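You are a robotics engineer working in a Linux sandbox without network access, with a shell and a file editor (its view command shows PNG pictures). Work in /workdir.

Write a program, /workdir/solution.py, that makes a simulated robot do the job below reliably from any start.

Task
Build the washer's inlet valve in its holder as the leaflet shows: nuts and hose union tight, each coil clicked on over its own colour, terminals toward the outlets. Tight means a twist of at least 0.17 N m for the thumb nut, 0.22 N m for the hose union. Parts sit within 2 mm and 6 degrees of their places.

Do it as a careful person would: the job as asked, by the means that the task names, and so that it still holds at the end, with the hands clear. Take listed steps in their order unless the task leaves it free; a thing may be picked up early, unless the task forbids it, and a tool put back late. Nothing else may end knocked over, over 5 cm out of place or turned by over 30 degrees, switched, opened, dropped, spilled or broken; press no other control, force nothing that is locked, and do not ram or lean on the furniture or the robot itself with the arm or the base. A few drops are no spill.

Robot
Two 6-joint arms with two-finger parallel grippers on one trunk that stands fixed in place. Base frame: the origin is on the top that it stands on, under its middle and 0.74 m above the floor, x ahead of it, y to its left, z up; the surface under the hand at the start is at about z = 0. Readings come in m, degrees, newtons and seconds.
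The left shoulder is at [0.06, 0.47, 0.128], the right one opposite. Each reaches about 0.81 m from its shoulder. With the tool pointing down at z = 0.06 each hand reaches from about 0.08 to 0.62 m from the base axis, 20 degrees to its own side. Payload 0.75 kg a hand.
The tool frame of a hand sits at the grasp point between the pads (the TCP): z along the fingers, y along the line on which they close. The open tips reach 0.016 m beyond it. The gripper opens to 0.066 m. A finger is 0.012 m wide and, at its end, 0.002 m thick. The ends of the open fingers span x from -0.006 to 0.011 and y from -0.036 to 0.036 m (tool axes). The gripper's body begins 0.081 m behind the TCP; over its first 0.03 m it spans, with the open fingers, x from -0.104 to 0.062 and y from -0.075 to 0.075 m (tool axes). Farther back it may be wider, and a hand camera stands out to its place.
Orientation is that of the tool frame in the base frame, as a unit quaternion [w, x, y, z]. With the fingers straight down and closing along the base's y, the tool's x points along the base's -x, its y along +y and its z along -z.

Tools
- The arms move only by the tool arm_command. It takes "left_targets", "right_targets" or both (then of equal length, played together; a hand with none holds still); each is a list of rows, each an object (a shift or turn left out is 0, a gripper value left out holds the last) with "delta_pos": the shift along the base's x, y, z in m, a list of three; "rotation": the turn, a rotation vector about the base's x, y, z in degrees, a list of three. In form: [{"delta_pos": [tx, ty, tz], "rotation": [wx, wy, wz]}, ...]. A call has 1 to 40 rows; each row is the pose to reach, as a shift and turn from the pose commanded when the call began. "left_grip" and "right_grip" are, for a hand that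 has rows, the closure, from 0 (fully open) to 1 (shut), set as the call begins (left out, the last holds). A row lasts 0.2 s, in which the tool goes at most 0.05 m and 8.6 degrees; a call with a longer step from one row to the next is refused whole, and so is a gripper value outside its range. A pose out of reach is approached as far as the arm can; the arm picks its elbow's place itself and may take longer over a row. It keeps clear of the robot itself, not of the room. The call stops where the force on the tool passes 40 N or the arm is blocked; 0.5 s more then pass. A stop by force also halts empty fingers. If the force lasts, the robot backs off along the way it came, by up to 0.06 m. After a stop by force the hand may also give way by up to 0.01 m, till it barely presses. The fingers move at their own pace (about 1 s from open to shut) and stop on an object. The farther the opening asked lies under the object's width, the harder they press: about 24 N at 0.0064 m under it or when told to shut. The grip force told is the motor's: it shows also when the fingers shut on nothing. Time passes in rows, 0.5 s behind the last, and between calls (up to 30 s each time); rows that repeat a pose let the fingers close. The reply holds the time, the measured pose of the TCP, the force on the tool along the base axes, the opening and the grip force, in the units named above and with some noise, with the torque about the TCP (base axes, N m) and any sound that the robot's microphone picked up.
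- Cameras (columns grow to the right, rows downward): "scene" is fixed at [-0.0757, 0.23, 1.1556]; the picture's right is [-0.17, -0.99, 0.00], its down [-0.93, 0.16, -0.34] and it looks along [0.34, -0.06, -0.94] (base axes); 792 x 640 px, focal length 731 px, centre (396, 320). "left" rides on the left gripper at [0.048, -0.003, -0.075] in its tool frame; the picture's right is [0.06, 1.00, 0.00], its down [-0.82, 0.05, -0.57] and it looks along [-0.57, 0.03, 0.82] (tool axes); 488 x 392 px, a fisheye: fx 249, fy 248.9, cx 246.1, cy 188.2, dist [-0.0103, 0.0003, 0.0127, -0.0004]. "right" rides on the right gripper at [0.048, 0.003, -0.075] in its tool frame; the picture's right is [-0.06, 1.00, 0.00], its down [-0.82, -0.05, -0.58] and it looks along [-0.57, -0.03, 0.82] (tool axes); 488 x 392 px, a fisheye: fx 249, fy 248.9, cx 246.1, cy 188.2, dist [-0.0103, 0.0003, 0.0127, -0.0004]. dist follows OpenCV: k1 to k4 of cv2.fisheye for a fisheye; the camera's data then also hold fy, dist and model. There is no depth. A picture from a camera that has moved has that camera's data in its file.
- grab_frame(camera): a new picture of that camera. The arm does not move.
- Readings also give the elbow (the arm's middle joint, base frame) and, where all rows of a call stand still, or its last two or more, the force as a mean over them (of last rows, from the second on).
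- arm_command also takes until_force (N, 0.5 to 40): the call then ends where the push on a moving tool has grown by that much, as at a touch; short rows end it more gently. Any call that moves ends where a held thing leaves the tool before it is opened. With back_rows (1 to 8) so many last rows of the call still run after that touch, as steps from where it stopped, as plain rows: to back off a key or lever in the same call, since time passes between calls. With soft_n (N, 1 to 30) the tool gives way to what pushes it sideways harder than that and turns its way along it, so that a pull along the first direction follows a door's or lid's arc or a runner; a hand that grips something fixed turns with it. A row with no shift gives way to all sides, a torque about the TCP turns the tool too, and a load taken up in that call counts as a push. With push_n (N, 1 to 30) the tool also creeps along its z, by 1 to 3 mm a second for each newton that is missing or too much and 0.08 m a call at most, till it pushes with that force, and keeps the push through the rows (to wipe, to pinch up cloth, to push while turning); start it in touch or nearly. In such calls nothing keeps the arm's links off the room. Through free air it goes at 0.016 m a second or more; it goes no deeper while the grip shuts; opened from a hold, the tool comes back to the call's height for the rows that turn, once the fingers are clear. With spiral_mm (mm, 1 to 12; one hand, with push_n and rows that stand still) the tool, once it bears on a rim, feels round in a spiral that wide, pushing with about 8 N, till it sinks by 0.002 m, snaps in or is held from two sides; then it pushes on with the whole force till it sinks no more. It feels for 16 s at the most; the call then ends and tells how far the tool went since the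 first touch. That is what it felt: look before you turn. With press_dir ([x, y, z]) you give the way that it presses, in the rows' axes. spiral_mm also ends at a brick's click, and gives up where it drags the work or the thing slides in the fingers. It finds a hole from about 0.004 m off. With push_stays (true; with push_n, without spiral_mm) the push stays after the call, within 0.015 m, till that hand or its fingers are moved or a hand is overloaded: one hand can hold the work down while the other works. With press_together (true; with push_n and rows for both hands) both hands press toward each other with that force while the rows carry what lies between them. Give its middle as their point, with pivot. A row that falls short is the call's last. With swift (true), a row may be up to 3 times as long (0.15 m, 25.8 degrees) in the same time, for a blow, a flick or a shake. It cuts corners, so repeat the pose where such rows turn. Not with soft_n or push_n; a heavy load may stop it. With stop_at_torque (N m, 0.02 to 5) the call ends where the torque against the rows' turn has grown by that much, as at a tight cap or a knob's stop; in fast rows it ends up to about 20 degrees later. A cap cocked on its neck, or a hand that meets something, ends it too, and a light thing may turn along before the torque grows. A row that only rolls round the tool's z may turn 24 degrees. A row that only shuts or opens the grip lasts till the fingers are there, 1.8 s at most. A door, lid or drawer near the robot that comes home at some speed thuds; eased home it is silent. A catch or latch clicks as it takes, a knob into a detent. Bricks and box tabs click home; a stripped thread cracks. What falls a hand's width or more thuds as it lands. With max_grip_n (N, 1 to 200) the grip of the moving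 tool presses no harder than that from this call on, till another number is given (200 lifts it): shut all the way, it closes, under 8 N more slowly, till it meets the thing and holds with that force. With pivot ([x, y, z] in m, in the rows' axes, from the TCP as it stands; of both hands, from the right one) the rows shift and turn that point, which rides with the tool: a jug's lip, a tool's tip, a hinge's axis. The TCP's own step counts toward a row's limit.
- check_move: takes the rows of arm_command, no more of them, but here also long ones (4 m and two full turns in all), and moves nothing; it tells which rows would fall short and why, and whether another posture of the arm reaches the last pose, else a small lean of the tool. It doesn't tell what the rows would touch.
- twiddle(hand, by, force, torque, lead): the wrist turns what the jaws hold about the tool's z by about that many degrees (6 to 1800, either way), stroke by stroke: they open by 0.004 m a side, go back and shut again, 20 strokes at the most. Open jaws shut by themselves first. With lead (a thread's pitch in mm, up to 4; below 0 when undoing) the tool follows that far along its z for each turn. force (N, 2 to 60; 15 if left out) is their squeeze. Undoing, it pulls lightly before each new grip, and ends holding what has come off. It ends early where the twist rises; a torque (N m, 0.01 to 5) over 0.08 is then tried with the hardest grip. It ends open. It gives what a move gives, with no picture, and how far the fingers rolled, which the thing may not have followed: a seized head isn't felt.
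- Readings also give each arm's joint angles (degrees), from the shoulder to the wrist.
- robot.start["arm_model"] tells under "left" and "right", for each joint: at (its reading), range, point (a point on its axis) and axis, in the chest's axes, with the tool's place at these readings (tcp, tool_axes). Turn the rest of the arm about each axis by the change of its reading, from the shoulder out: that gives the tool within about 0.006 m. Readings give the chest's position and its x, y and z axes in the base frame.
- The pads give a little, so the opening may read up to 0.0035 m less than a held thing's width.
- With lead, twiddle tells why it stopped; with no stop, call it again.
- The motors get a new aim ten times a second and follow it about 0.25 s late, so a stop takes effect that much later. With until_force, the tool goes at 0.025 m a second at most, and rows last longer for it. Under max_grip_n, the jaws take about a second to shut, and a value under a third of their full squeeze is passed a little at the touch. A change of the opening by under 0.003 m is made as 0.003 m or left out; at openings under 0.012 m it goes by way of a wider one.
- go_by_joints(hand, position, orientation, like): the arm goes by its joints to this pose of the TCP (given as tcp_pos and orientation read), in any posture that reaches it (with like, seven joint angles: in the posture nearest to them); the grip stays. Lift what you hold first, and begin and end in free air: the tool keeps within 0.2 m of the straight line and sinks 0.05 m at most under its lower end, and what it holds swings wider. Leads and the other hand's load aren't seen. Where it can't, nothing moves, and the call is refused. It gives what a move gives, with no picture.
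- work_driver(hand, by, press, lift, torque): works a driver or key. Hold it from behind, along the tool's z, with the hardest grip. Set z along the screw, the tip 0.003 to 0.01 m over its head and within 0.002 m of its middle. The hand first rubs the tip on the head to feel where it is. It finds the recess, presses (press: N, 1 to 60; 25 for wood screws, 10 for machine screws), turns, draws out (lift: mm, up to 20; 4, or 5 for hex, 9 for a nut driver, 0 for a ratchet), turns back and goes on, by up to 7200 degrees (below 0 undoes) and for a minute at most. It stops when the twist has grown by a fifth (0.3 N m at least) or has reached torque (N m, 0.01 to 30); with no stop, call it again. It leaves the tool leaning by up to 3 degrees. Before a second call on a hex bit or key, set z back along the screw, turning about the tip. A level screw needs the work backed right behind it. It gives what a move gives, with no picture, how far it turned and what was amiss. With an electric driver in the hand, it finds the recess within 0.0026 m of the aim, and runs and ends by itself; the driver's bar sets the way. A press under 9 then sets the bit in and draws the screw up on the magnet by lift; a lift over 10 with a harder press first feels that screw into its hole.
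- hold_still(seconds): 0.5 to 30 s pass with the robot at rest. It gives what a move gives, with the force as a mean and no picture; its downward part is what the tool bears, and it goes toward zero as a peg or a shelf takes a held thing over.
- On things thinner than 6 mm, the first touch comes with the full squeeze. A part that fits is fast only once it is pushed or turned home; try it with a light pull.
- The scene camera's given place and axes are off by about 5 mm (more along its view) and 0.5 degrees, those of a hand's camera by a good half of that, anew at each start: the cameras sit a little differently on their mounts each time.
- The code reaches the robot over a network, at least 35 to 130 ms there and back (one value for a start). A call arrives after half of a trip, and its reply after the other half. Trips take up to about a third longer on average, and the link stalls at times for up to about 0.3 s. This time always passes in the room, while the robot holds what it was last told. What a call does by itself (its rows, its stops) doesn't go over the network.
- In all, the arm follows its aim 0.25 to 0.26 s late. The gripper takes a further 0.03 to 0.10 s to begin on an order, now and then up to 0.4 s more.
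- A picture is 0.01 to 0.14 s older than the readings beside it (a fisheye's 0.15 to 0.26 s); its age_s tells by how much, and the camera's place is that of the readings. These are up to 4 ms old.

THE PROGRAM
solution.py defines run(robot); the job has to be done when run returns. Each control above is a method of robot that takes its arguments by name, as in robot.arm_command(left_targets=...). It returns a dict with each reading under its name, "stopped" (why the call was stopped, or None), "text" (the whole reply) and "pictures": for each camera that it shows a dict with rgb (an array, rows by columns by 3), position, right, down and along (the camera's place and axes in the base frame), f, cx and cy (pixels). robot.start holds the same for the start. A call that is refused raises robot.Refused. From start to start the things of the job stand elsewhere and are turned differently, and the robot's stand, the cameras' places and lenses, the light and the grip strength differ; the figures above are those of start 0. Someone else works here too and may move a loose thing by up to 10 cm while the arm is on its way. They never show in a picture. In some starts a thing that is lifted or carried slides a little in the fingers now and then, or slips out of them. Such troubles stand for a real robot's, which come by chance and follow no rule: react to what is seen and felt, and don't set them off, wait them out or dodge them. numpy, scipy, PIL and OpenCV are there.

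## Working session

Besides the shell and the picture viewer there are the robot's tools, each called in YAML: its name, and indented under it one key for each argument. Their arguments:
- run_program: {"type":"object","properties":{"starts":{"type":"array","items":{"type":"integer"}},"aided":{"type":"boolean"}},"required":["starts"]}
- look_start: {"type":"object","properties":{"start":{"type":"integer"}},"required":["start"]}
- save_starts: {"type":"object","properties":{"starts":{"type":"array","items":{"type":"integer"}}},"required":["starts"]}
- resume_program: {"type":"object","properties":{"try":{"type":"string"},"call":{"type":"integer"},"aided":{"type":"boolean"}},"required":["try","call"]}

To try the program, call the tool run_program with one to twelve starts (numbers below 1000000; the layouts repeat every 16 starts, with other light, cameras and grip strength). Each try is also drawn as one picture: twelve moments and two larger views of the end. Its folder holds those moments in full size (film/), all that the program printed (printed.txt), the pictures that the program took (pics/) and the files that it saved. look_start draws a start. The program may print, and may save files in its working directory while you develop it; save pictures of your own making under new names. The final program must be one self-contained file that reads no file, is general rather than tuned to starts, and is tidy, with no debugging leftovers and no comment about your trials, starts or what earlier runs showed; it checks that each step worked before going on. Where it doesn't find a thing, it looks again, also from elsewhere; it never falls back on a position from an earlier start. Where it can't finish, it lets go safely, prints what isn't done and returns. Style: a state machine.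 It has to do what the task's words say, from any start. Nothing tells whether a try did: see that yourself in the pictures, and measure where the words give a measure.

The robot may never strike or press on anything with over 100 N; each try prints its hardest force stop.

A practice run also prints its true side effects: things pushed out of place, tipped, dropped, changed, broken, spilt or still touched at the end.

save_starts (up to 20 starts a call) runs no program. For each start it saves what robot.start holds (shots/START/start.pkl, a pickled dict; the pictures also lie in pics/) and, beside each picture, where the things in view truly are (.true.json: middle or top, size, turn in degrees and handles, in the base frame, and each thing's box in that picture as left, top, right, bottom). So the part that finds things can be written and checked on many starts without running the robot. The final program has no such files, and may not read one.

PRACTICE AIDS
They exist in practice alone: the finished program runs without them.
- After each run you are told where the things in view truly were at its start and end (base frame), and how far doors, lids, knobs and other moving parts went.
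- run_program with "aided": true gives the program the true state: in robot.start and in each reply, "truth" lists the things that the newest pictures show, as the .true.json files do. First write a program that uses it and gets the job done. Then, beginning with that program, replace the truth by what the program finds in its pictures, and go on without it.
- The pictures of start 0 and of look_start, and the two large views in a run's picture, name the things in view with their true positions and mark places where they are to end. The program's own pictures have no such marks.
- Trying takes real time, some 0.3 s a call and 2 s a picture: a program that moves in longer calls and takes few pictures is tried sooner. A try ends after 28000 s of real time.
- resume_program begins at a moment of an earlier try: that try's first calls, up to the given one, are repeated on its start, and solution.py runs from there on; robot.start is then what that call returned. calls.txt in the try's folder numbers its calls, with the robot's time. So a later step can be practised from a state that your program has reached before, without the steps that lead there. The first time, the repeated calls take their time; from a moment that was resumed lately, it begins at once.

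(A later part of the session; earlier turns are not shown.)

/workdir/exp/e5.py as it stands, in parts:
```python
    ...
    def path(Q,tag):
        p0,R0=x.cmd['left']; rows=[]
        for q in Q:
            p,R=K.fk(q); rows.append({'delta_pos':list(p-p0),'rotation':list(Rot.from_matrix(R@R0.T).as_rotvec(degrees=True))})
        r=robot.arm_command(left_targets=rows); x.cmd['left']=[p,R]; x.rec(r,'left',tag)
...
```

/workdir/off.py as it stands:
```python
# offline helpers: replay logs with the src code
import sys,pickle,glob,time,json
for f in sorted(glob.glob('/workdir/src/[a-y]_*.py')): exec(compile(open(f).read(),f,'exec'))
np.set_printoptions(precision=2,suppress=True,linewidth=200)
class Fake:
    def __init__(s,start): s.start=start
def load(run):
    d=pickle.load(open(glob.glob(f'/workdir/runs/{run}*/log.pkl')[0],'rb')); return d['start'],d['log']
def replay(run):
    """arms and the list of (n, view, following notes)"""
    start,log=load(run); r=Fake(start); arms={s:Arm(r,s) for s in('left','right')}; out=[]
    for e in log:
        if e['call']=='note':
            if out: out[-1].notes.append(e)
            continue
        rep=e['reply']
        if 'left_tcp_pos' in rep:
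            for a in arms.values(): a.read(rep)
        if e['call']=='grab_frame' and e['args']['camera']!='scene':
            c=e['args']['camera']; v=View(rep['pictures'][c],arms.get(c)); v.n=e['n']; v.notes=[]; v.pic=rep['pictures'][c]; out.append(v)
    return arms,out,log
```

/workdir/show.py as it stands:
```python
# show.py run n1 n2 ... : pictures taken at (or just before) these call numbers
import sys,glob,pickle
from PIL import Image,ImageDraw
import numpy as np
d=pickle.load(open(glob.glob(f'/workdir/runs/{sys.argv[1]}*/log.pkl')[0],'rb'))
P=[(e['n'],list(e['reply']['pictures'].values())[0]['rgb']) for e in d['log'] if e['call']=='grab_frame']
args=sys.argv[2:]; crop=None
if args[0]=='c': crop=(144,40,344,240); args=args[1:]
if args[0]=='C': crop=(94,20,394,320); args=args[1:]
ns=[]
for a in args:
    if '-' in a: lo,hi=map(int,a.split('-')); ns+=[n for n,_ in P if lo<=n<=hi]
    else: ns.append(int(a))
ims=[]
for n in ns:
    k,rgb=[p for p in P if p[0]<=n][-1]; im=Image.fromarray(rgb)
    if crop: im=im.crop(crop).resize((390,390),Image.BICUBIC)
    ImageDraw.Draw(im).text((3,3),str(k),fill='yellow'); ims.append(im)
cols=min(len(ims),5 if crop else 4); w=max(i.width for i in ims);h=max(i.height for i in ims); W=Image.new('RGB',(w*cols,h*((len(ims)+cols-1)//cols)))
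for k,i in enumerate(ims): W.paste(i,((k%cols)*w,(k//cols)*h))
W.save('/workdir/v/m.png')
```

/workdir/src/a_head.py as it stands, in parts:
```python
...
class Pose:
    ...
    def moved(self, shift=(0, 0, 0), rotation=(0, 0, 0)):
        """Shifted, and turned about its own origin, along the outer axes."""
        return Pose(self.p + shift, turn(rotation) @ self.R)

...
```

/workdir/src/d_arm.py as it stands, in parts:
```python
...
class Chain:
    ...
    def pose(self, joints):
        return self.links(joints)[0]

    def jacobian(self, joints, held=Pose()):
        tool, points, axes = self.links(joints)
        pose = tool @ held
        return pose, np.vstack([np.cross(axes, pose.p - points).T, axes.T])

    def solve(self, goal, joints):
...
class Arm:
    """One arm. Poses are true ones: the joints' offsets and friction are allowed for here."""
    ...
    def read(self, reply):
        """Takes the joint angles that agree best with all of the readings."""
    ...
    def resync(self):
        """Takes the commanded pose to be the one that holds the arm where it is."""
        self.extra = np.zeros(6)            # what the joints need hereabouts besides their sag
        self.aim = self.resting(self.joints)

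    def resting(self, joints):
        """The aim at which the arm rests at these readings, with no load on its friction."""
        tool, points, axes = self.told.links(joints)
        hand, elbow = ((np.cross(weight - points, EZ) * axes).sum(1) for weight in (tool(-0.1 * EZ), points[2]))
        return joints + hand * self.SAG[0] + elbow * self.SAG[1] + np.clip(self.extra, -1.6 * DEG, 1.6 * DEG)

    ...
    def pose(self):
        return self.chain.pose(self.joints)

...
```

```bash
cd /workdir && cat > tr.py <<'E'
# tr.py RUN name [n1 n2]: how the true poses of things of that name changed (aided runs)
from off import *
def truths(run):
    start,log=load(run)
    for e in log:
        if e['call']!='note' and e['reply'].get('truth'): yield e['n'],e['call'],e['reply']['truth']
if __name__=='__main__':
    run,name=sys.argv[1:3]; lo,hi=map(int,sys.argv[3:5]) if len(sys.argv)>3 else (0,9999); seen=set()
    for n,call,T in truths(run):
        for t in T:
            if name in t['name']:
                key=tuple(np.round(np.array(t['centre'])*1000).astype(int).tolist())
                if key not in seen and lo<=n<=hi: print(n,key,end='; ')
                seen.add(key)
    print()
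E
python3 - <<'E'
import sys; sys.path.insert(0,'/workdir')
from tr import *
for n,c,T in truths('028_start33'):
    if n>520: print(n,c,T[:3]); break
E
for s in 32 33 34; do python3 tr.py 028_start$s plunger; done;  python3 tr.py 028_start32 diaph
```

```text
521 hold_still [{'name': 'valve body', 'centre': [0.31, 0.08, 0.036], 'size': [0.188, 0.118, 0.048], 'yaw': -90.0, 'tilt': 0, 'foot_top_z': [0.012, 0.06]}, {'name': 'diaphragm', 'centre': [0.29, 0.08, 0.035], 'size': [0.023, 0.023, 0.016], 'yaw': -142.0, 'tilt': 0, 'foot_top_z': [0.027, 0.043]}, {'name': 'plunger', 'centre': [0.291, 0.119, 0.048], 'size': [0.007, 0.007, 0.03], 'yaw': -45.0, 'tilt': 0, 'foot_top_z': [0.033, 0.063]}]
1 (188, -90, 20); 1 (166, -124, 20); 1 (144, -157, 20); 358 (188, -89, 35); 358 (166, -122, 20); 358 (144, -156, 20); 361 (291, 120, 70); 364 (290, 119, 59); 365 (291, 119, 60); 367 (291, 117, 60); 369 (291, 120, 56); 370 (291, 120, 55); 371 (292, 118, 48); 372 (292, 118, 45); 373 (292, 118, 46); 375 (291, 119, 48); 388 (166, -122, 41); 391 (291, 79, 72); 394 (291, 82, 59); 395 (291, 81, 59); 396 (292, 79, 57); 398 (291, 79, 58); 399 (291, 81, 60); 401 (292, 80, 61); 402 (292, 80, 60); 403 (290, 79, 60); 404 (290, 81, 60); 405 (291, 79, 60); 407 (291, 80, 61); 409 (292, 81, 61); 411 (291, 81, 61); 412 (291, 79, 61); 413 (291, 80, 62); 414 (292, 81, 63); 416 (290, 80, 58); 417 (290, 81, 61); 418 (293, 81, 61); 419 (292, 80, 62); 421 (292, 81, 62); 423 (290, 80, 57); 425 (291, 81, 63); 428 (291, 79, 57); 432 (290, 81, 59); 435 (292, 79, 58); 436 (293, 79, 50); 437 (292, 120, 48); 437 (292, 82, 46); 439 (292, 82, 47); 440 (291, 82, 48); 469 (291, 82, 47); 470 (291, 82, 46); 471 (291, 120, 48); 471 (291, 82, 45); 472 (292, 83, 46); 473 (291, 81, 48); 597 (145, -155, 41); 600 (292, 82, 77);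 601 (291, 82, 77); 603 (291, 84, 47); 603 (292, 86, 77); 604 (291, 85, 77); 605 (296, 92, 49); 605 (286, 77, 56); 606 (296, 94, 49); 606 (286, 78, 56); 607 (297, 93, 49); 607 (289, 78, 58); 608 (297, 94, 49); 608 (289, 78, 57); 609 (289, 78, 63); 610 (290, 79, 68); 611 (291, 80, 72); 612 (290, 81, 72); 613 (290, 82, 72); 614 (289, 81, 70); 615 (290, 81, 70); 616 (290, 81, 63); 617 (299, 97, 47); 617 (290, 81, 56); 618 (299, 98, 47); 618 (291, 83, 55); 620 (293, 88, 50); 620 (279, 70, 45); 
1 (124, -69, 20); 1 (128, -109, 20); 1 (133, -148, 20); 255 (124, -68, 32); 255 (128, -108, 20); 258 (292, 119, 70); 259 (291, 119, 70); 261 (291, 117, 61); 262 (291, 118, 61); 263 (291, 118, 60); 264 (290, 120, 55); 265 (290, 120, 53); 266 (290, 120, 46); 267 (291, 119, 45); 269 (291, 119, 48); 295 (129, -108, 20); 295 (134, -148, 20); 298 (129, -106, 33); 298 (133, -146, 20); 299 (129, -105, 33); 301 (291, 80, 71); 304 (290, 79, 61); 305 (290, 78, 61); 306 (292, 78, 62); 307 (290, 80, 58); 309 (291, 79, 59); 310 (292, 78, 61); 311 (291, 78, 61); 314 (290, 80, 59); 315 (289, 79, 59); 316 (290, 76, 62); 321 (291, 79, 61); 322 (291, 80, 56); 323 (291, 81, 54); 324 (291, 80, 46); 325 (291, 79, 46); 327 (291, 80, 48); 373 (133, -147, 20); 376 (132, -148, 38); 377 (132, -149, 38); 379 (292, 40, 61); 380 (292, 40, 62); 382 (290, 40, 60); 383 (291, 39, 62); 384 (290, 37, 57); 385 (289, 38, 58); 386 (290, 40, 61); 388 (290, 40, 62); 389 (292, 41, 67); 390 (291, 42, 67); 391 (290, 39, 66); 392 (289, 38, 60); 396 (290, 39, 59); 397 (290, 40, 59); 402 (290, 41, 61); 403 (290, 39, 61); 405 (291, 41, 63); 406 (291, 41, 60); 409 (289, 39, 54); 410 (290, 40, 46); 411 (290, 40, 45); 413 (290, 40, 48); 439 (290, 40, 47); 441 (290, 41, 46); 442 (291, 41, 46); 471 (291, 42, 45); 474 (292, 42, 46); 504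 (291, 42, 46); 505 (291, 42, 47); 544 (291, 40, 48); 547 (290, 120, 48); 547 (290, 81, 48); 547 (290, 41, 64); 550 (287, 39, 76); 551 (287, 40, 76); 553 (292, 39, 64); 554 (290, 39, 62); 555 (290, 41, 62); 556 (291, 40, 62); 563 (291, 41, 62); 566 (290, 42, 61); 569 (291, 40, 64); 570 (290, 40, 63); 571 (290, 41, 60); 572 (289, 42, 56); 573 (290, 41, 48); 604 (290, 80, 48); 643 (291, 79, 48); 644 (290, 79, 48); 645 (290, 119, 48); 645 (291, 39, 48); 748 (291, 120, 48); 749 (291, 121, 48); 749 (291, 82, 48); 749 (291, 41, 48); 750 (291, 122, 48); 750 (291, 42, 48); 751 (292, 122, 48); 751 (292, 42, 48); 930 (289, 80, 48); 930 (290, 39, 48); 954 (289, 81, 48); 
1 (207, -112, 20); 1 (208, -152, 20); 1 (208, -192, 20); 264 (206, -110, 31); 264 (207, -150, 20); 264 (208, -190, 20); 265 (206, -110, 32); 267 (289, 121, 73); 268 (289, 120, 73); 270 (290, 118, 59); 271 (290, 119, 60); 272 (291, 119, 60); 273 (291, 118, 60); 275 (292, 118, 61); 277 (290, 119, 59); 278 (291, 120, 59); 281 (291, 120, 56); 282 (291, 120, 55); 283 (292, 118, 50); 284 (291, 119, 46); 285 (292, 118, 46); 287 (291, 119, 48); 315 (291, 119, 47); 317 (292, 118, 47); 364 (207, -151, 41); 364 (208, -191, 20); 365 (207, -150, 41); 367 (293, 80, 71); 368 (292, 81, 71); 370 (290, 80, 57); 371 (291, 79, 57); 372 (291, 81, 60); 373 (291, 80, 60); 374 (291, 81, 58); 375 (290, 81, 59); 377 (292, 81, 51); 378 (291, 120, 48); 378 (291, 82, 47); 379 (291, 82, 46); 380 (291, 82, 48); 416 (291, 81, 48); 448 (291, 82, 45); 516 (292, 81, 48); 519 (291, 83, 66); 520 (292, 83, 66); 522 (291, 79, 75); 525 (291, 83, 62); 526 (291, 83, 63); 527 (291, 82, 63); 530 (290, 83, 56); 531 (291, 81, 51); 532 (292, 80, 46); 535 (292, 80, 48); 558 (207, -191, 20); 561 (207, -191, 41); 564 (289, 41, 63); 567 (291, 41, 59); 568 (291, 41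, 58); 569 (291, 41, 56); 570 (290, 40, 50); 571 (290, 41, 46); 572 (290, 41, 47); 573 (291, 42, 45); 574 (291, 42, 46); 576 (291, 42, 48); 601 (291, 42, 47); 605 (292, 43, 46); 606 (290, 41, 48); 649 (290, 121, 48); 650 (291, 121, 48); 686 (291, 80, 48); 710 (291, 41, 48); 721 (291, 40, 48); 722 (291, 39, 48); 723 (291, 38, 48); 826 (291, 122, 48); 938 (290, 81, 48); 981 (290, 120, 48); 993 (290, 125, 54); 993 (290, 85, 59); 993 (290, 46, 64); 994 (293, 124, 55); 994 (294, 85, 59); 994 (294, 45, 63); 995 (297, 126, 57); 995 (297, 86, 63); 995 (298, 47, 68); 996 (297, 126, 58); 996 (298, 87, 64); 996 (299, 47, 69); 997 (298, 126, 58); 997 (299, 47, 70); 998 (299, 48, 70); 1002 (297, 87, 63); 1002 (297, 47, 69); 1004 (296, 126, 57); 1004 (296, 87, 63); 1004 (297, 47, 68); 1005 (296, 47, 68); 1006 (296, 87, 62); 1007 (296, 86, 62); 1008 (296, 47, 67); 1009 (296, 125, 56); 1014 (291, 127, 56); 1014 (291, 88, 63); 1014 (291, 48, 70); 1018 (291, 123, 50); 1018 (291, 83, 52); 1018 (291, 43, 54); 1019 (291, 123, 52); 1019 (291, 84, 55); 1019 (291, 44, 58); 1020 (292, 127, 56); 1020 (292, 88, 63); 1020 (292, 48, 70); 1021 (292, 127, 57); 1022 (292, 88, 64); 1023 (292, 48, 71); 1024 (292, 49, 71); 1040 (291, 129, 59); 1040 (291, 90, 68); 1040 (291, 51, 77); 1044 (294, 126, 56); 1044 (293, 86, 61); 1044 (294, 47, 66); 1045 (294, 126, 57); 1045 (293, 87, 63); 1045 (294, 48, 69); 1046 (295, 129, 60); 1046 (294, 91, 69); 1046 (295, 52, 79); 1047 (295, 129, 61); 1047 (295, 91, 70); 1048 (297, 130, 61); 1048 (296, 91, 71); 1048 (297, 52, 80); 1049 (297, 129, 61); 1049 (297, 91, 71); 1050 (298, 129, 61); 1050 (298, 91, 70); 1050 (298, 52, 79); 1051 (299, 129, 61); 1051 (299, 91, 70); 1051 (299, 52, 79); 1052 (299, 90, 69); 1052 (300, 51, 78); 1053 (300, 129, 61); 1053 (300, 90, 69); 1056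 (299, 91, 71); 1056 (299, 52, 80); 1057 (300, 130, 61); 1058 (300, 91, 71); 1058 (300, 52, 80); 1059 (300, 130, 62); 1062 (300, 52, 81); 1066 (292, 122, 49); 1066 (291, 82, 50); 1066 (291, 42, 51); 1069 (292, 121, 48); 1077 (292, 120, 49); 1077 (291, 80, 49); 1077 (291, 40, 49); 1078 (292, 120, 48); 1078 (290, 80, 48); 1078 (290, 40, 48); 1079 (298, 122, 58); 1079 (299, 83, 63); 1079 (300, 43, 68); 1080 (300, 122, 60); 1080 (301, 82, 66); 1080 (303, 42, 71); 1081 (302, 119, 62); 1081 (303, 80, 68); 1081 (305, 40, 74); 1082 (303, 119, 62); 1082 (304, 80, 69); 1082 (306, 40, 75); 1083 (303, 118, 62); 1083 (304, 79, 69); 1083 (307, 39, 76); 1084 (295, 114, 54); 1084 (295, 74, 56); 1084 (295, 34, 59); 1085 (295, 117, 54); 1085 (295, 78, 58); 1085 (296, 38, 62); 1086 (296, 118, 55); 1086 (296, 78, 59); 1086 (296, 38, 63); 1088 (295, 118, 54); 1088 (296, 78, 58); 1089 (296, 38, 61); 1090 (294, 116, 53); 1090 (294, 77, 56); 1090 (295, 37, 58); 1091 (293, 117, 52); 1091 (292, 77, 55); 1091 (292, 37, 58); 1092 (294, 119, 52); 1092 (293, 80, 54); 1092 (293, 40, 57); 1093 (289, 121, 48); 1093 (289, 81, 48); 
1 (177, 224, 8); 1 (328, 362, 8); 1 (228, 392, 8); 169 (178, 224, 8); 204 (179, 225, 9); 207 (179, 223, 30); 210 (292, 120, 54); 213 (289, 120, 47); 215 (291, 118, 47); 216 (292, 119, 47); 217 (292, 120, 47); 218 (291, 121, 46); 219 (291, 121, 47); 220 (290, 120, 47); 221 (290, 119, 47); 223 (290, 120, 40); 224 (291, 119, 35); 241 (329, 362, 8); 266 (329, 363, 31); 267 (329, 362, 31); 269 (291, 80, 56); 270 (291, 79, 55); 272 (291, 80, 46); 273 (291, 79, 47); 274 (290, 79, 47); 275 (290, 119, 35); 275 (290, 80, 42); 276 (289, 80, 40); 277 (290, 78, 35); 280 (290, 79, 35); 298 (230, 392, 9); 302 (230, 392, 8); 327 (231, 392, 29); 330 (290, 39, 56); 333 (290, 39, 45); 334 (290,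 40, 41); 335 (290, 41, 37); 336 (290, 40, 35); 370 (291, 120, 35); 372 (291, 119, 33); 436 (292, 79, 36); 437 (291, 81, 33); 437 (291, 41, 35); 438 (291, 81, 32); 440 (291, 81, 35); 470 (291, 81, 34); 472 (291, 82, 34); 605 (293, 85, 39); 606 (293, 86, 39); 607 (293, 85, 40); 609 (293, 86, 40); 617 (294, 87, 40); 618 (294, 88, 40); 620 (291, 81, 39); 621 (291, 81, 38); 
```

```bash
cd /workdir && awk -F/ '$1>=575 && $1<=900' runs/028_start33/say.txt | cut -c1-170 | grep -v "look \|body 0" | head -70
```

```text
575/1012 down 0.01 [0.1 -0.7 -2.1 | -0.1 -0.0 -0.1] [-0.5, 0.1, 5.4]
581/1019 placed 0.60 [0.2 0.2 1.3 | -0.1 -0.0 0.0]
581/1019 == left guide tube left 0.31  r 0.38 0.42 lean [ 0. -0.]
588/1029 gripped 0 0.0163 23.30 0.61 [-0.4 0.5 0.1 | -0.2 -0.1 -0.1] [0.2 -0.0 -1.3 | -0.0 -1.0 -0.0]
591/1032 in hand 0.66 0.0163 [0.1 -0.0 -0.4 | 0.0 -0.1 0.0]
594/1037 in hand 0.44 0.0163 [0.2 -0.0 -0.4 | -0.0 -0.1 -0.0]
597/1041 hover 2 [0.6 -0.3 30.9 | -0.3 -0.3 -0.1]
599/1045 dip [-1.3 0.3 24.4 | 0.5 0.4 -0.1] [-2.0, 2.8, -0.1]
603/1052 down 0.01 [0.4 -0.4 -0.5 | -0.1 -0.1 -0.1] [0.6, 1.6, 7.7]
609/1059 placed 0.33 [0.6 -0.6 2.3 | -1.1 -2.3 -0.0]
609/1059 == middle guide tube left 0.31  r 0.34 0.46 lean [ 0. -0.]
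628/1083 gripped 12 0.0163 22.80 0.64 [0.1 0.4 -0.1 | -0.1 -0.1 0.4] [0.0 0.0 -0.8 | 0.0 -0.5 0.0]
631/1087 in hand 0.66 0.0163 [0.0 -0.0 -0.6 | 0.1 -0.5 0.0]
634/1092 in hand 0.41 0.0163 [0.0 0.0 -0.3 | 0.1 -0.3 0.0]
638/1098 hover 3 [0.0 -0.5 30.0 | -0.1 -0.2 -0.3]
639/1100 dip [-0.2 0.5 23.8 | 0.7 0.2 -0.4] [-3.8, 5.5, -2.2]
645/1111 down 0.016 [2.7 -3.4 1.4 | -1.0 -0.6 -0.1] [-1.5, 1.9, 9.6]
651/1118 placed 0.43 [0.2 -0.3 1.1 | -0.9 -0.9 0.0]
651/1118 == right guide tube left 0.31  r 0.30 0.49 lean [ 0. -0.]
667/1140 gripped 9 0.016 23.10 0.65 [-0.2 0.2 0.7 | 0.1 0.0 -0.2] [-0.1 -0.0 -0.9 | 0.0 -0.8 0.0]
670/1143 in hand 0.68 0.016 [0.0 0.0 -0.3 | 0.0 -0.2 0.0]
673/1150 in hand 0.39 0.0156 [-0.2 0.0 0.6 | 0.1 -0.8 0.0]
682/1161 hover 8 [0.0 -0.3 30.1 | -0.1 -0.1 -0.2]
686/1167 dip [-0.7 1.5 24.5 | 0.6 0.3 -0.3] [-3.0, 4.9, -1.9]
691/1176 down 0.01 [0.1 1.1 -0.3 | -0.0 -0.1 -0.2] [-1.8, 4.8, -0.5]
697/1184 placed 0.44 [-0.1 0.2 0.9 | -1.5 -0.1 0.0]
697/1184 == clamp plate right 2.91  r 0.58 0.60 lean [  0. -15.]
710/1206 gripped 5 0.0315 22.60 0.71 [0.3 0.4 -0.7 | -0.2 0.1 0.0] [0.1 0.0 -0.2 | 0.0 -0.0 0.0]
713/1209 in hand 0.71 0.0315 [0.0 -0.0 0.0 | 0.0 -0.2 0.0]
716/1215 in hand 0.66 0.0315 [-0.0 -0.0 0.2 | -0.0 -0.2 0.0]
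746/1252 hover 29 [-0.1 0.0 35.5 | 0.2 -0.1 0.0]
747/1254 dip [-0.1 0.3 28.9 | -0.4 0.1 -0.0] [-4.0, -9.3, -2.3]
751/1261 down 0.016 [2.4 4.5 20.1 | 1.9 -0.8 -0.3] [4.3, 9.7, 9.0]
751/1261 !! clamp plate: it does not go in
754/1265 in hand 0.68 0.0315 [0.0 -0.0 0.2 | 0.1 1.4 0.3]
757/1269 in hand 0.66 0.0315 [0.0 -0.0 0.2 | 0.1 1.3 0.3]
759/1272 hover 1 [0.0 -0.1 35.4 | 0.1 -0.0 -0.2]
761/1275 dip [-0.3 -1.2 24.0 | -0.7 0.3 -0.1] [2.6, 6.2, 0.2]
765/1282 down 0.01 [0.2 1.0 0.6 | 0.3 -0.3 0.0] [3.4, 5.0, 6.8]
771/1289 placed 0.66 [-0.3 -0.0 5.6 | 0.2 0.1 0.1]
784/1320 placed 0.60 [0.5 0.6 0.8 | 0.4 1.7 -0.2]
784/1320 == left thumb nut right 1.47 relay r 0.49 0.48 lean [ 0. -0.]
798/1345 gripped 6 0.0205 22.90 0.75 [0.2 0.3 -0.5 | -0.2 -0.1 -0.4] [-0.2 0.0 0.4 | -0.0 0.3 -0.0]
801/1348 in hand 0.78 0.0205 [-0.1 0.0 0.0 | -0.0 -0.2 0.0]
804/1355 in hand 0.79 0.0205 [-0.1 -0.0 0.0 | 0.0 -0.4 0.0]
807/1360 down 0.01 [0.8 0.8 0.3 | 0.3 -0.1 -0.0] [0.7, 2.0, 2.2]
812/1367 relayed thumb nut [186.8  -2.2  -0. ] y90.0 s0.61 [0.8 -0.2 -0.0 | 0.0 -0.0 -0.0]
812/1367 == left thumb nut left 1.47  r 0.49 0.39 lean [ 0. -0.]
822/1387 gripped 2 0.0209 23.30 0.73 [-0.3 0.5 -0.3 | 0.1 0.2 -0.3] [-0.1 0.0 0.5 | 0.0 0.2 -0.0]
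825/1390 in hand 0.77 0.0209 [-0.2 0.0 0.2 | 0.0 -0.3 -0.0]
826/1392 !! left thumb nut: the left arm was stopped: stopped in row 5 (left hand): the held thing left the tool; the commanded pose is now the measured one
841/1420 forgot thumb nut [190.1   5.8   0. ] y-0.0 s0.01
841/1420 found thumb nut [140.9   5.3  -0.1] y0.0 s0.53
841/1420 == left thumb nut left 1.47  r 0.47 0.39 lean [ 0. -0.]
848/1433 gripped 0 0.0205 22.90 0.36 [1.0 0.9 -0.3 | -0.1 -0.1 -0.0] [-0.9 -0.1 2.0 | -0.0 0.1 0.0]
851/1436 in hand 0.67 0.0205 [-0.8 -0.2 2.0 | -0.1 -0.1 -0.0]
854/1441 in hand 0.65 0.0205 [-0.9 -0.1 2.5 | -0.0 0.4 0.0]
854/1441 SLID
859/1448 hover 4 [0.3 -0.2 18.2 | -0.3 -0.3 -0.2]
860/1450 dip [-0.8 1.1 10.0 | 0.8 0.6 -0.1] [-0.6, 1.2, -1.9]
863/1454 down 0.01 [-0.1 0.1 -3.9 | 0.0 -0.1 0.0] [-0.3, 2.4, -1.1]
873/1465 regrip 4 [0.1  0.   8.97] 0.0205
874/1472 stroke True -320.35 [ 0.74 -0.62 10.68] 0.0205 [0.2, 0.08, -0.04] []
890/1493 regrip 12 [-0.18 -0.48  8.35] 0.0205
891/1499 stroke True -320.22 [-0.19  0.25  7.84] 0.0205 [-0.09, -0.06, -0.01] []
```

```bash
cd /workdir && awk -F/ '$1>=690 && $1<=1045' runs/028_start34/say.txt | cut -c1-170 | grep -v "look \|in hand" | head -75
```

```text
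694/1276 placed 0.39 [0.0 0.0 0.9 | -0.9 0.4 0.0]
694/1276 == right guide tube left 0.35  r 0.26 0.49 lean [ 0. -0.]
703/1290 gripped 2 0.0156 27.00 0.58 [-0.0 0.1 -0.0 | 0.1 0.0 -0.2] [-0.1 -0.0 -0.3 | -0.0 -1.0 -0.0]
709/1302 body 0.73 [0.0 0.0 -0.0 | 0.0 -0.0 0.0]
716/1311 hover 6 [0.4 -0.2 29.6 | -0.5 -0.1 0.0]
719/1316 dip [0.3 0.7 25.5 | 0.1 0.1 -0.1] [-1.3, 1.8, 0.1]
724/1326 down 0.016 [1.8 -6.3 10.8 | -1.6 -0.8 -0.3] [-1.7, 1.6, 10.5]
724/1326 !! right guide tube: it does not go in
730/1334 body 0.73 [0.1 -0.2 -0.0 | -0.0 -0.0 -0.1]
734/1340 hover 3 [0.2 -0.2 29.7 | -0.4 -0.3 -0.1]
735/1342 dip [-0.1 0.8 22.8 | 0.3 -0.0 -0.1] [-0.5, 3.1, -1.4]
740/1351 down 0.01 [0.0 -0.4 0.3 | -0.5 -0.2 -0.1] [-1.8, 2.6, 1.2]
746/1358 placed 0.50 [0.3 0.2 0.6 | -1.0 0.0 0.0]
746/1358 == clamp plate right 3.39  r 0.62 0.60 lean [  0. -25.]
758/1381 gripped 4 0.0317 27.30 0.59 [-0.8 0.3 -0.5 | -0.1 -0.3 -0.1] [0.0 -0.0 -0.0 | 0.0 -0.0 -0.0]
764/1391 body 0.61 [-0.3 0.3 -0.0 | -0.0 -0.0 0.1]
805/1443 hover 40 [-0.5 1.4 37.5 | 0.4 0.1 0.2]
810/1452 dip [1.2 2.7 33.7 | 0.3 0.2 -0.1] [-3.1, -4.8, 5.5]
813/1458 down 0.016 [1.4 3.9 33.9 | 1.8 -0.4 -0.2] [2.7, 5.1, 9.1]
813/1458 !! clamp plate: it does not go in
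819/1466 body 0.63 [-0.1 0.1 -0.0 | -0.0 0.0 -0.0]
824/1473 hover 4 [0.0 0.2 35.7 | 0.4 -0.2 -0.1]
825/1475 dip [0.6 1.1 32.7 | -0.0 -0.3 0.1] [-1.5, -3.9, -0.4]
828/1481 down 0.016 [1.4 2.7 33.6 | 0.9 -0.6 -0.2] [-5.1, -9.3, 3.1]
828/1481 !! clamp plate: it does not go in
834/1489 body 0.63 [0.1 0.1 0.0 | -0.0 -0.0 -0.0]
848/1508 hover 13 [0.4 -1.0 35.5 | 0.4 -0.1 -0.2]
849/1509 dip [0.4 -2.2 29.9 | -0.5 0.1 -0.0] [-1.5, -3.5, -2.9]
857/1524 down 0.013 [0.3 1.1 0.5 | 0.3 -0.2 0.2] [-0.4, -0.6, 5.5]
863/1532 placed 0.67 [0.3 -0.1 4.6 | 0.4 0.3 -0.2]
876/1563 placed 0.44 [0.7 0.2 1.0 | 0.3 -1.5 0.1]
876/1563 == left thumb nut left 2.43 relay r 0.63 0.35 lean [  0. -15.]
884/1579 gripped 1 0.0205 26.60 0.75 [0.5 0.3 0.4 | 0.2 0.2 -0.3] [0.1 -0.0 -0.3 | -0.0 -0.1 0.0]
893/1595 down 0.01 [1.6 -1.4 -0.2 | -0.3 -0.7 -0.3] [-0.2, -0.2, 2.5]
898/1602 relayed thumb nut [403.4 392.3  -0. ] y-15.0 s0.77 [1.4 -1.7 -0.0 | 0.0 -0.0 -0.0]
898/1602 == left thumb nut left 1.47  r 0.35 0.39 lean [ 0. -0.]
916/1626 gripped 11 0.0205 27.00 0.77 [0.2 0.3 0.3 | -0.1 0.3 -0.1] [0.0 0.0 0.0 | 0.0 0.0 -0.0]
922/1636 body 0.60 [0.4 -0.2 0.0 | -0.0 -0.0 -0.1]
926/1642 hover 3 [0.2 -0.7 17.8 | -0.3 -0.2 -1.0]
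928/1645 dip [-0.2 0.0 12.3 | 0.4 0.3 -0.9] [0.4, 0.4, -1.4]
930/1649 down 0.01 [0.2 -0.8 0.4 | -0.2 -0.1 -0.3] [1.1, -1.7, 5.6]
937/1656 regrip 1 [-0.47 -0.02  9.37] 0.0209
938/1664 stroke True -319.11 [-0.93  0.15  8.84] 0.0209 [-0.03, -0.13, -0.02] []
946/1677 regrip 4 [-0.34  0.19  7.48] 0.0207
947/1685 stroke True -319.49 [-0.58 -0.13  7.04] 0.0207 [0.04, -0.08, 0.07] []
951/1692 regrip 0 [-0.42 -0.13  7.41] 0.0207
952/1699 stroke True -319.37 [-0.64 -0.2   7.21] 0.0205 [0.12, -0.03, 0.04] []
962/1714 regrip 6 [-0.56  0.19  5.89] 0.0209
963/1722 stroke True -319.79 [-1.33  0.18  5.17] 0.0209 [0.21, -0.02, 0.02] []
971/1735 regrip 4 [-0.14 -0.55  4.9 ] 0.0207
972/1743 stroke True -319.42 [-0.25 -0.32  4.51] 0.0207 [0.05, -0.07, -0.03] []
976/1751 regrip 0 [-0.44 -0.19  4.42] 0.0207
977/1758 stroke True -319.40 [-0.27 -0.26  3.92] 0.0207 [0.08, -0.02, -0.01] []
981/1765 regrip 0 [-0.58 -0.44  4.28] 0.0209
982/1772 stroke False -264.38 [-0.12 -0.48  3.87] 0.0205 [-0.02, 0.01, -0.11] ['stopped in row 23 (left hand): the torque grew by the amount asked; the commanded pose is 
988/1781 regrip 2 [-0.4  -0.17  2.72] 0.0205
990/1788 stroke False -83.71 [-18.11  -1.62   0.48] 0 [0.01, -0.01, -0.02] ['stopped in row 8 (left hand): the held thing left the tool; the commanded pose is now the ']
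1014/1819 regrip 20 [-9.02 -9.41  5.2 ] 0
1014/1819 !! left thumb nut: the fingers did not get it
1040/1850 regrip 20 [-9.31 -6.91  6.71] 0
1040/1850 !! left thumb nut: the fingers did not get it
```

```bash
cd /workdir && awk -F/ '$1>=900 && $1<=1030' runs/028_start33/say.txt | cut -c1-130 | head -30; python3 show.py 028_start33 C 844 850 853 1560; cp v/m.png v/m1.png; python3 - <<'E'
import sys; sys.path.insert(0,'/workdir')
from tr import *
start,log=load('028_start34')
for e in log:
    if e['call']!='note' and 980<=e['n']<=993 and 'left_tcp_pos' in e['reply']:
        r=e['reply']; T={t['name']:t for t in r.get('truth',[])}
        print(e['n'],e['call'][:8],len(e['args'].get('left_targets',[])),e['args'].get('stop_at_torque'),np.array(r['left_tcp_pos'])*1000,r['left_joint angles'][-1],r['left_opening'],r['left_wrist_force'],r['left_torque'],[ (k[:5],T[k]['centre'],T[k]['yaw']) for k in ('valve body','thumb nut') if k in T])
E
```

```text
906/1520 regrip 11 [-0.72  0.07  7.79] 0.0209
907/1526 stroke True -320.10 [ 0.1  -0.36  7.95] 0.0209 [0.17, 0.12, 0.0] []
913/1536 regrip 2 [-0.29 -0.28  6.16] 0.0205
914/1542 stroke True -319.71 [-0.2   0.94  6.02] 0.0205 [0.14, 0.06, 0.0] []
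929/1563 regrip 11 [ 0.07 -0.8   5.21] 0.0205
930/1569 stroke True -319.69 [ 0.18 -1.1   5.65] 0.0205 [0.05, 0.07, 0.0] []
939/1582 regrip 5 [-0.29 -0.6   3.47] 0.0209
940/1588 stroke True -319.93 [-0.52 -0.62  4.56] 0.0209 [0.18, 0.13, 0.04] []
953/1606 regrip 9 [ 0.18 -0.22  2.75] 0.0205
954/1612 stroke True -320.28 [-0.78 -0.08  2.64] 0.0205 [0.13, 0.13, 0.04] []
959/1621 regrip 1 [0.13 0.52 2.11] 0.0209
960/1627 stroke True -319.81 [-1.1   0.15  2.3 ] 0.0209 [0.16, 0.08, 0.01] []
970/1641 regrip 6 [-0.62 -0.3   2.6 ] 0.0209
971/1647 stroke True -320.03 [-1.19  0.55  2.85] 0.0209 [-0.11, -0.02, 0.03] []
976/1656 regrip 1 [-0.45 -0.    2.34] 0.0205
977/1662 stroke True -319.51 [-0.21  0.44  2.52] 0.0205 [0.08, 0.11, -0.01] []
983/1672 regrip 2 [-0.12 -0.33  2.93] 0.0205
984/1678 stroke True -319.68 [ 0.56 -0.01  2.83] 0.0205 [0.16, 0.11, 0.04] []
989/1687 regrip 1 [ 0.29 -0.3   2.76] 0.0209
990/1693 stroke True -319.43 [ 0.08 -0.9   3.03] 0.0209 [0.16, 0.11, -0.02] []
996/1703 regrip 2 [0.25 0.07 2.76] 0.0205
996/1703 !! left thumb nut: it does not come tight
1005/1711 regrip 3 [ 0.14 -0.41  8.1 ] 0.0205
1006/1714 stroke True -165.71 [-0.21  0.72  8.5 ] 0.0205 [-0.01, 0.02, 0.0] []
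1015/1726 regrip 5 [ 0.21 -0.35  7.77] 0.0209
1016/1730 stroke True -165.19 [-0.67  1.21  7.95] 0.0209 [0.03, 0.08, 0.02] []
1028/1746 regrip 8 [ 0.18 -0.09  7.01] 0.0205
1029/1749 stroke True -164.92 [-0.63  0.36  6.9 ] 0.0205 [-0.14, -0.07, 0.03] []
980 arm_comm 16 None [290.  162.2  66.5] 159.6 0.0266 [-2.3, 2.8, 0.8] [-0.13, -0.04, 0.01] [('valve', [0.309, 0.08, 0.036], -90.0), ('thumb', [0.291, 0.16, 0.052], 168.0)]
981 arm_comm 2 None [289.  161.6  66.6] 159.7 0.0209 [-2.1, 3.3, -0.1] [-0.12, -0.05, -0.01] [('valve', [0.309, 0.08, 0.036], -90.0), ('thumb', [0.29, 0.16, 0.052], 168.0)]
982 arm_comm 27 0.10200000000000001 [289.5 161.6  66.2] -104.7 0.0205 [0.8, -0.5, 0.1] [-0.02, 0.01, -0.11] [('valve', [0.309, 0.08, 0.036], -90.0), ('thumb', [0.29, 0.16, 0.052], -81.0)]
983 arm_comm 3 None [289.5 161.6  66.2] -104.2 0.0202 [0.9, -0.1, 1.8] [0.09, 0.06, -0.16] [('valve', [0.309, 0.08, 0.036], -90.0), ('thumb', [0.29, 0.16, 0.052], -81.0)]
984 arm_comm 2 None [289.5 161.7  66.1] -103.4 0.0273 [0.7, -0.5, 0.3] [0.04, 0.02, 0.0] [('valve', [0.309, 0.08, 0.036], -90.0), ('thumb', [0.29, 0.16, 0.052], -81.0)]
985 arm_comm 14 None [290.3 162.   65.5] 161.2 0.0273 [0.1, -0.2, -0.2] [-0.02, 0.03, 0.01] [('valve', [0.309, 0.08, 0.036], -90.0), ('thumb', [0.29, 0.16, 0.052], -81.0)]
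986 arm_comm 3 None [290.7 161.5  65.2] 162.4 0.0273 [1.5, -0.7, 0.9] [0.02, -0.02, 0.02] [('valve', [0.309, 0.08, 0.036], -90.0), ('thumb', [0.29, 0.16, 0.052], -81.0)]
987 arm_comm 3 None [289.4 162.   65.1] 163.7 0.0273 [-2.0, 1.7, -1.7] [-0.17, -0.1, 0.01] [('valve', [0.309, 0.08, 0.036], -90.0), ('thumb', [0.29, 0.16, 0.052], -81.0)]
988 arm_comm 2 None [289.1 161.9  65. ] 164.0 0.0205 [-0.5, -0.5, 1.1] [-0.09, 0.17, -0.01] [('valve', [0.31, 0.08, 0.036], -90.0), ('thumb', [0.291, 0.16, 0.052], -81.0)]
989 arm_comm 9 0.2 [289.2 160.4  64.8] 131.3 0.0205 [2.4, -4.7, 0.7] [0.18, 0.07, 0.17] [('valve', [0.309, 0.08, 0.036], -90.0), ('thumb', [0.291, 0.16, 0.052], -86.0)]
990 arm_comm 24 0.10200000000000001 [271.8 160.1  62.9] 47.6 0.0 [0.8, 0.8, -0.6] [0.01, -0.01, -0.02] [('valve', [0.31, 0.079, 0.036], -90.0), ('thumb', [0.291, 0.159, 0.052], -87.0)]
991 arm_comm 3 None [271.8 160.1  62.9] 47.6 0.0 [-0.4, 0.1, -0.5] [0.03, 0.02, -0.04] [('valve', [0.31, 0.079, 0.036], -90.0), ('thumb', [0.291, 0.159, 0.052], -87.0)]
992 arm_comm 2 None [271.8 160.2  62.9] 47.6 0.0271 [0.4, -0.6, -0.5] [0.0, 0.0, 0.0] [('valve', [0.31, 0.079, 0.036], -90.0), ('thumb', [0.291, 0.159, 0.052], -87.0)]
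993 arm_comm 6 None [267.  146.5  66.7] 157.0 0.0273 [3.1, -11.2, 0.1] [-0.25, -0.21, -0.37] [('valve', [0.309, 0.083, 0.047], -90.0), ('thumb', [0.29, 0.164, 0.053], -87.0)]
```

View /workdir/v/m1.png

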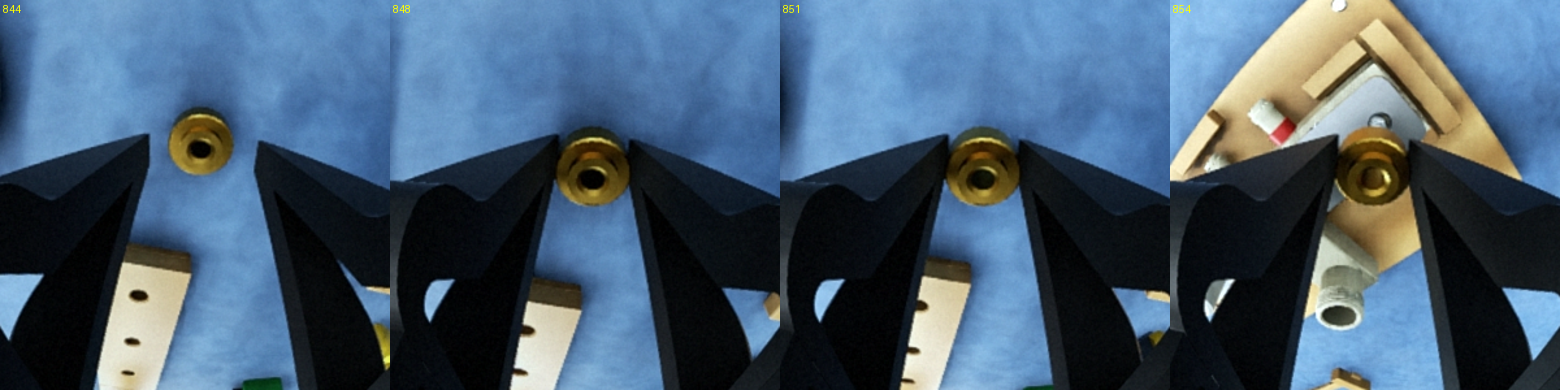

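```bash
cd /workdir
cat > an.py <<'E'
# rebuilds the commanded joint aims from a log
from off import *
def track(run,side):
    start,log=load(run); r=Fake(start); A=Arm(r,side); out=[]; ok=True
    for e in log:
        if e['call']=='note' or side+'_tcp_pos' not in e['reply']: continue
        q0=A.joints; rows=e['args'].get(side+'_targets') if e['call']=='arm_command' else None; aims=[]
        if rows:
            c=A.told.pose(A.aim); a=A.aim
            for row in rows: a=A.told.solve(c.moved(row['delta_pos'],np.radians(row['rotation'])),a); aims.append(a)
        A.read(e['reply']); a0=A.aim
        if rows:
            A.aim=aims[-1]
            if e['reply']['stopped']: A.resync(); ok=False
        A.extra=np.zeros(6)
        out.append(dict(n=e['n'],call=e['call'],t=e['reply']['time_s'],q0=q0,q=A.joints,a0=a0,aims=aims,aim=A.aim,rest=A.resting(A.joints),ok=ok,J=A.told.jacobian(A.joints)[1],w=np.r_[e['reply'][side+'_wrist_force'],e['reply'][side+'_torque']],args=e['args'],reply=e['reply']))
    return A,out
E
cat > t.py <<'E'
from an import *
import collections
for run in ('028_start32','028_start33','028_start34'):
  for side in ('left','right'):
    A,T=track(run,side); T=[x for x in T if x['ok'] and x['aims']]
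    D=np.array([x['aim']-x['q'] for x in T]); G=np.array([x['rest']-x['q'] for x in T]); tau=np.array([x['J'].T@x['w'] for x in T])
    res=[]
    for j in range(6):
        X=np.c_[D[:,j],G[:,j],np.ones(len(T))]; c=np.linalg.lstsq(X,-tau[:,j],rcond=None)[0]; res.append('%.0f(%.2f; rms %.2f/%.2f)'%(c[0],-c[1]/c[0],np.std(X@c+tau[:,j]),np.std(tau[:,j])))
    print(run,side,len(T),*res)
for run in ('028_start33',):
    cks=sorted((int(f.split('/ck')[1].split('_')[0]),f.split('/ck')[1].split('_',1)[1][:-4]) for f in glob.glob(f'runs/{run}/ck*')); start,log=load(run); t={e['n']:e['reply'].get('time_s') for e in log if e['call']!='note'}; t[0]=0
    S=collections.Counter(); N=collections.Counter()
    for (a,s),(b,_) in zip(cks,cks[1:]):
        if b<=784: S[s]+=round(t[b]-t[a]); N[s]+=b-a
    print(S,N)
E
python3 t.py
```

```text
028_start32 left 257 13(-0.00; rms 0.23/0.23) 25(0.79; rms 0.55/0.56) 77(-1.33; rms 0.86/0.93) 1(1.21; rms 0.11/0.11) 6(-24.94; rms 0.48/0.49) 1(-0.00; rms 0.03/0.03)
028_start32 right 188 -1(0.00; rms 0.28/0.28) 95(0.98; rms 1.29/1.52) 102(6.06; rms 1.49/1.61) 4(6.32; rms 0.11/0.11) 45(-1.93; rms 0.95/0.97) 1(-0.00; rms 0.02/0.03)
028_start33 left 325 -6(0.00; rms 0.24/0.24) 64(1.14; rms 0.76/0.82) 88(0.19; rms 1.05/1.12) 2(2.40; rms 0.11/0.11) 23(-0.80; rms 0.62/0.63) 2(-0.00; rms 0.03/0.03)
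028_start33 right 210 6(-0.00; rms 0.30/0.30) 73(1.98; rms 1.48/1.56) 80(-0.45; rms 1.52/1.71) 1(-38.91; rms 0.12/0.12) -28(0.28; rms 1.00/1.02) -0(0.00; rms 0.02/0.02)
028_start34 left 407 2(-0.00; rms 0.25/0.25) 67(0.62; rms 0.78/0.85) 91(2.88; rms 1.05/1.13) 6(2.83; rms 0.10/0.10) 22(-0.21; rms 0.62/0.63) 1(-0.00; rms 0.03/0.03)
028_start34 right 236 -10(0.00; rms 0.31/0.31) 79(1.32; rms 1.49/1.60) 86(-3.08; rms 1.43/1.66) 7(-10.48; rms 0.13/0.13) -0(697.10; rms 0.92/0.94) -1(0.00; rms 0.03/0.03)Traceback (most recent call last):
  File "/workdir/t.py", line 15, in <module>
    if b<=784: S[s]+=round(t[b]-t[a]); N[s]+=b-a
                           ~~~~^~~~~
TypeError: unsupported operand type(s) for -: 'NoneType' and 'float'
```

```bash
cd /workdir && cat > t.py <<'E'
from an import *
import collections
for run,side in (('028_start33','left'),('028_start34','left'),('028_start33','right'),('028_start34','right'),('028_start32','right')):
    A,T=track(run,side)
    for x in T:
        if x['ok'] and x['aims'] and x['w'][2]>8.5: print(run[-2:],side[0],x['n'],np.degrees(x['aim']-x['rest']),'tau',-x['J'].T@x['w'],x['w'][:3])
print('j6')
for run in ('028_start34','022_start17','023_start17'):
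    start,log=load(run)
    for e in log:
        if e['call']=='arm_command' and e['args'].get('stop_at_torque',0)>.15:
            s='left' if 'left_targets' in e['args'] else 'right'; r=e['reply']; print(run[:3],e['n'],e['args']['stop_at_torque'],len(e['args'][s+'_targets']),round(e['args'][s+'_targets'][-1]['rotation'][2],1),r[s+'_joint angles'][-1],r[s+'_torque'][2],r[s+'_opening'],(r['stopped'] or '')[:18])
run='028_start33'
cks=sorted((int(f.split('/ck')[1].split('_')[0]),f.split('/ck')[1].split('_',1)[1][:-4]) for f in glob.glob(f'runs/{run}/ck*')); start,log=load(run); t={0:0}
for e in log:
    if e['call']!='note': t[e['n']]=e['reply'].get('time_s') or t[e['n']-1]
S=collections.Counter(); N=collections.Counter()
for (a,s),(b,_) in zip(cks,cks[1:]):
    if b<=784: S[s]+=round(t[b]-t[a]); N[s]+=b-a
print(S,N)
E
python3 t.py
```

```text
33 l 135 [-0.15  0.35  0.01  0.21 -0.16  0.08] tau [ 0.18  3.51  1.19  0.14 -0.99 -0.05] [-1.3  2.   9.3]
33 l 645 [ 0.01  0.98  0.37 -0.1   0.03  0.21] tau [-0.1   4.32  2.02 -0.11 -0.43 -0.03] [-1.5  1.9  9.6]
34 l 688 [-0.06  0.2   0.46 -0.17 -0.24  0.19] tau [0.24 3.82 2.98 0.03 0.3  0.02] [ 1.8 -1.9  8.6]
34 l 723 [-0.02  0.8   0.72 -0.03 -0.11  0.26] tau [-0.17  5.25  2.91 -0.12 -0.12 -0.02] [-0.8  0.7 10.7]
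34 l 724 [-0.02  1.13  0.72 -0.13 -0.11  0.44] tau [-0.36  5.17  2.59 -0.15 -0.29 -0.  ] [-1.7  1.6 10.5]
33 r 411 [ 0.1   0.12  0.77 -0.27 -0.45  0.29] tau [-0.07  5.68  4.61  0.01  1.52  0.01] [4.  8.7 9.7]
33 r 473 [ 0.15  0.51  1.57 -0.17 -0.66  0.51] tau [ 0.41  6.23  4.73  0.1   1.48 -0.01] [ 4.1  7.  10.6]
33 r 504 [ 0.06  0.14  1.65 -0.14 -0.71  0.21] tau [0.66 5.74 4.73 0.31 1.74 0.01] [5.3 8.4 9.7]
33 r 751 [ 0.15  0.93  0.04 -0.36  0.86  0.33] tau [-0.06  5.68  5.24 -0.37  2.19  0.04] [4.3 9.7 9. ]
34 r 448 [ 0.22  0.74  0.75 -0.45  0.03  0.44] tau [-0.23  6.74  5.34 -0.2   1.77 -0.01] [ 2.4  6.8 11. ]
34 r 605 [ 0.11  0.01  1.84 -0.09 -0.69  0.36] tau [0.21 5.9  5.16 0.08 2.07 0.01] [ 4.9 10.   9.8]
34 r 813 [ 0.11  0.89  0.03 -0.9   0.5   0.65] tau [ 0.25  5.45  4.62 -0.4   1.54  0.  ] [2.7 5.1 9.1]
32 r 471 [ 0.16  1.29 -0.06 -0.36  0.79  0.34] tau [0.32 6.56 4.66 0.07 1.21 0.  ] [ 2.3  3.9 11. ]
32 r 549 [ 0.03  1.18  0.13 -0.35  0.66  0.22] tau [-0.18  6.3   4.99 -0.01  1.67  0.02] [ 2.5  6.5 10.3]
32 r 603 [ 0.11  1.76  0.15 -0.32  1.19  0.34] tau [-0.11  8.09  6.24  0.15  2.09  0.05] [ 2.9  7.2 13.3]
32 r 604 [ 0.05  2.46  0.91 -0.23  0.75  0.17] tau [ 0.22  8.55  4.    0.15 -0.11  0.02] [-1.9 -5.5 14.2]
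j6
028 989 0.2 9 -34.4 131.3 0.17 0.0205 
022 711 0.22 8 -32.0 91.7 -0.03 0.0205 stopped in row 3 (
022 718 0.27 8 -32.0 66.6 0.14 0.0205 
022 725 0.22 8 -32.0 89.0 -0.08 0.0205 stopped in row 4 (
022 729 0.27 8 -32.0 86.6 -0.06 0.0207 stopped in row 5 (
022 738 0.32 8 -32.0 69.4 0.13 0.0208 
022 746 0.22 8 -32.0 89.9 -0.12 0.0205 stopped in row 4 (
022 753 0.27 8 -32.0 68.6 0.12 0.0207 
022 762 0.22 8 -32.0 88.3 -0.07 0.0205 stopped in row 4 (
022 767 0.27 8 -32.0 68.3 0.18 0.0202 
023 719 0.2 10 -36.0 148.5 -0.06 0.0205 stopped in row 6 (
023 728 0.255 6 -20.5 138.4 0.24 0.0208 
023 818 0.2 8 -31.8 -128.8 0.02 0.0205 
023 831 0.2 9 -33.5 -146.6 -0.08 0.0205 stopped in row 6 (
023 843 0.255 6 -21.0 -144.7 -0.08 0.0205 stopped in row 5 (
Counter({'choose': 311, 'put_in': 287, 'check': 239, 'survey': 195, 'carry': 84, 'tamp': 80, 'let_go': 55, 'search': 50, 'recover': 11, 'begin': 4}) Counter({'put_in': 201, 'choose': 164, 'check': 134, 'survey': 107, 'carry': 65, 'tamp': 44, 'let_go': 36, 'search': 25, 'recover': 7, 'begin': 1})
```

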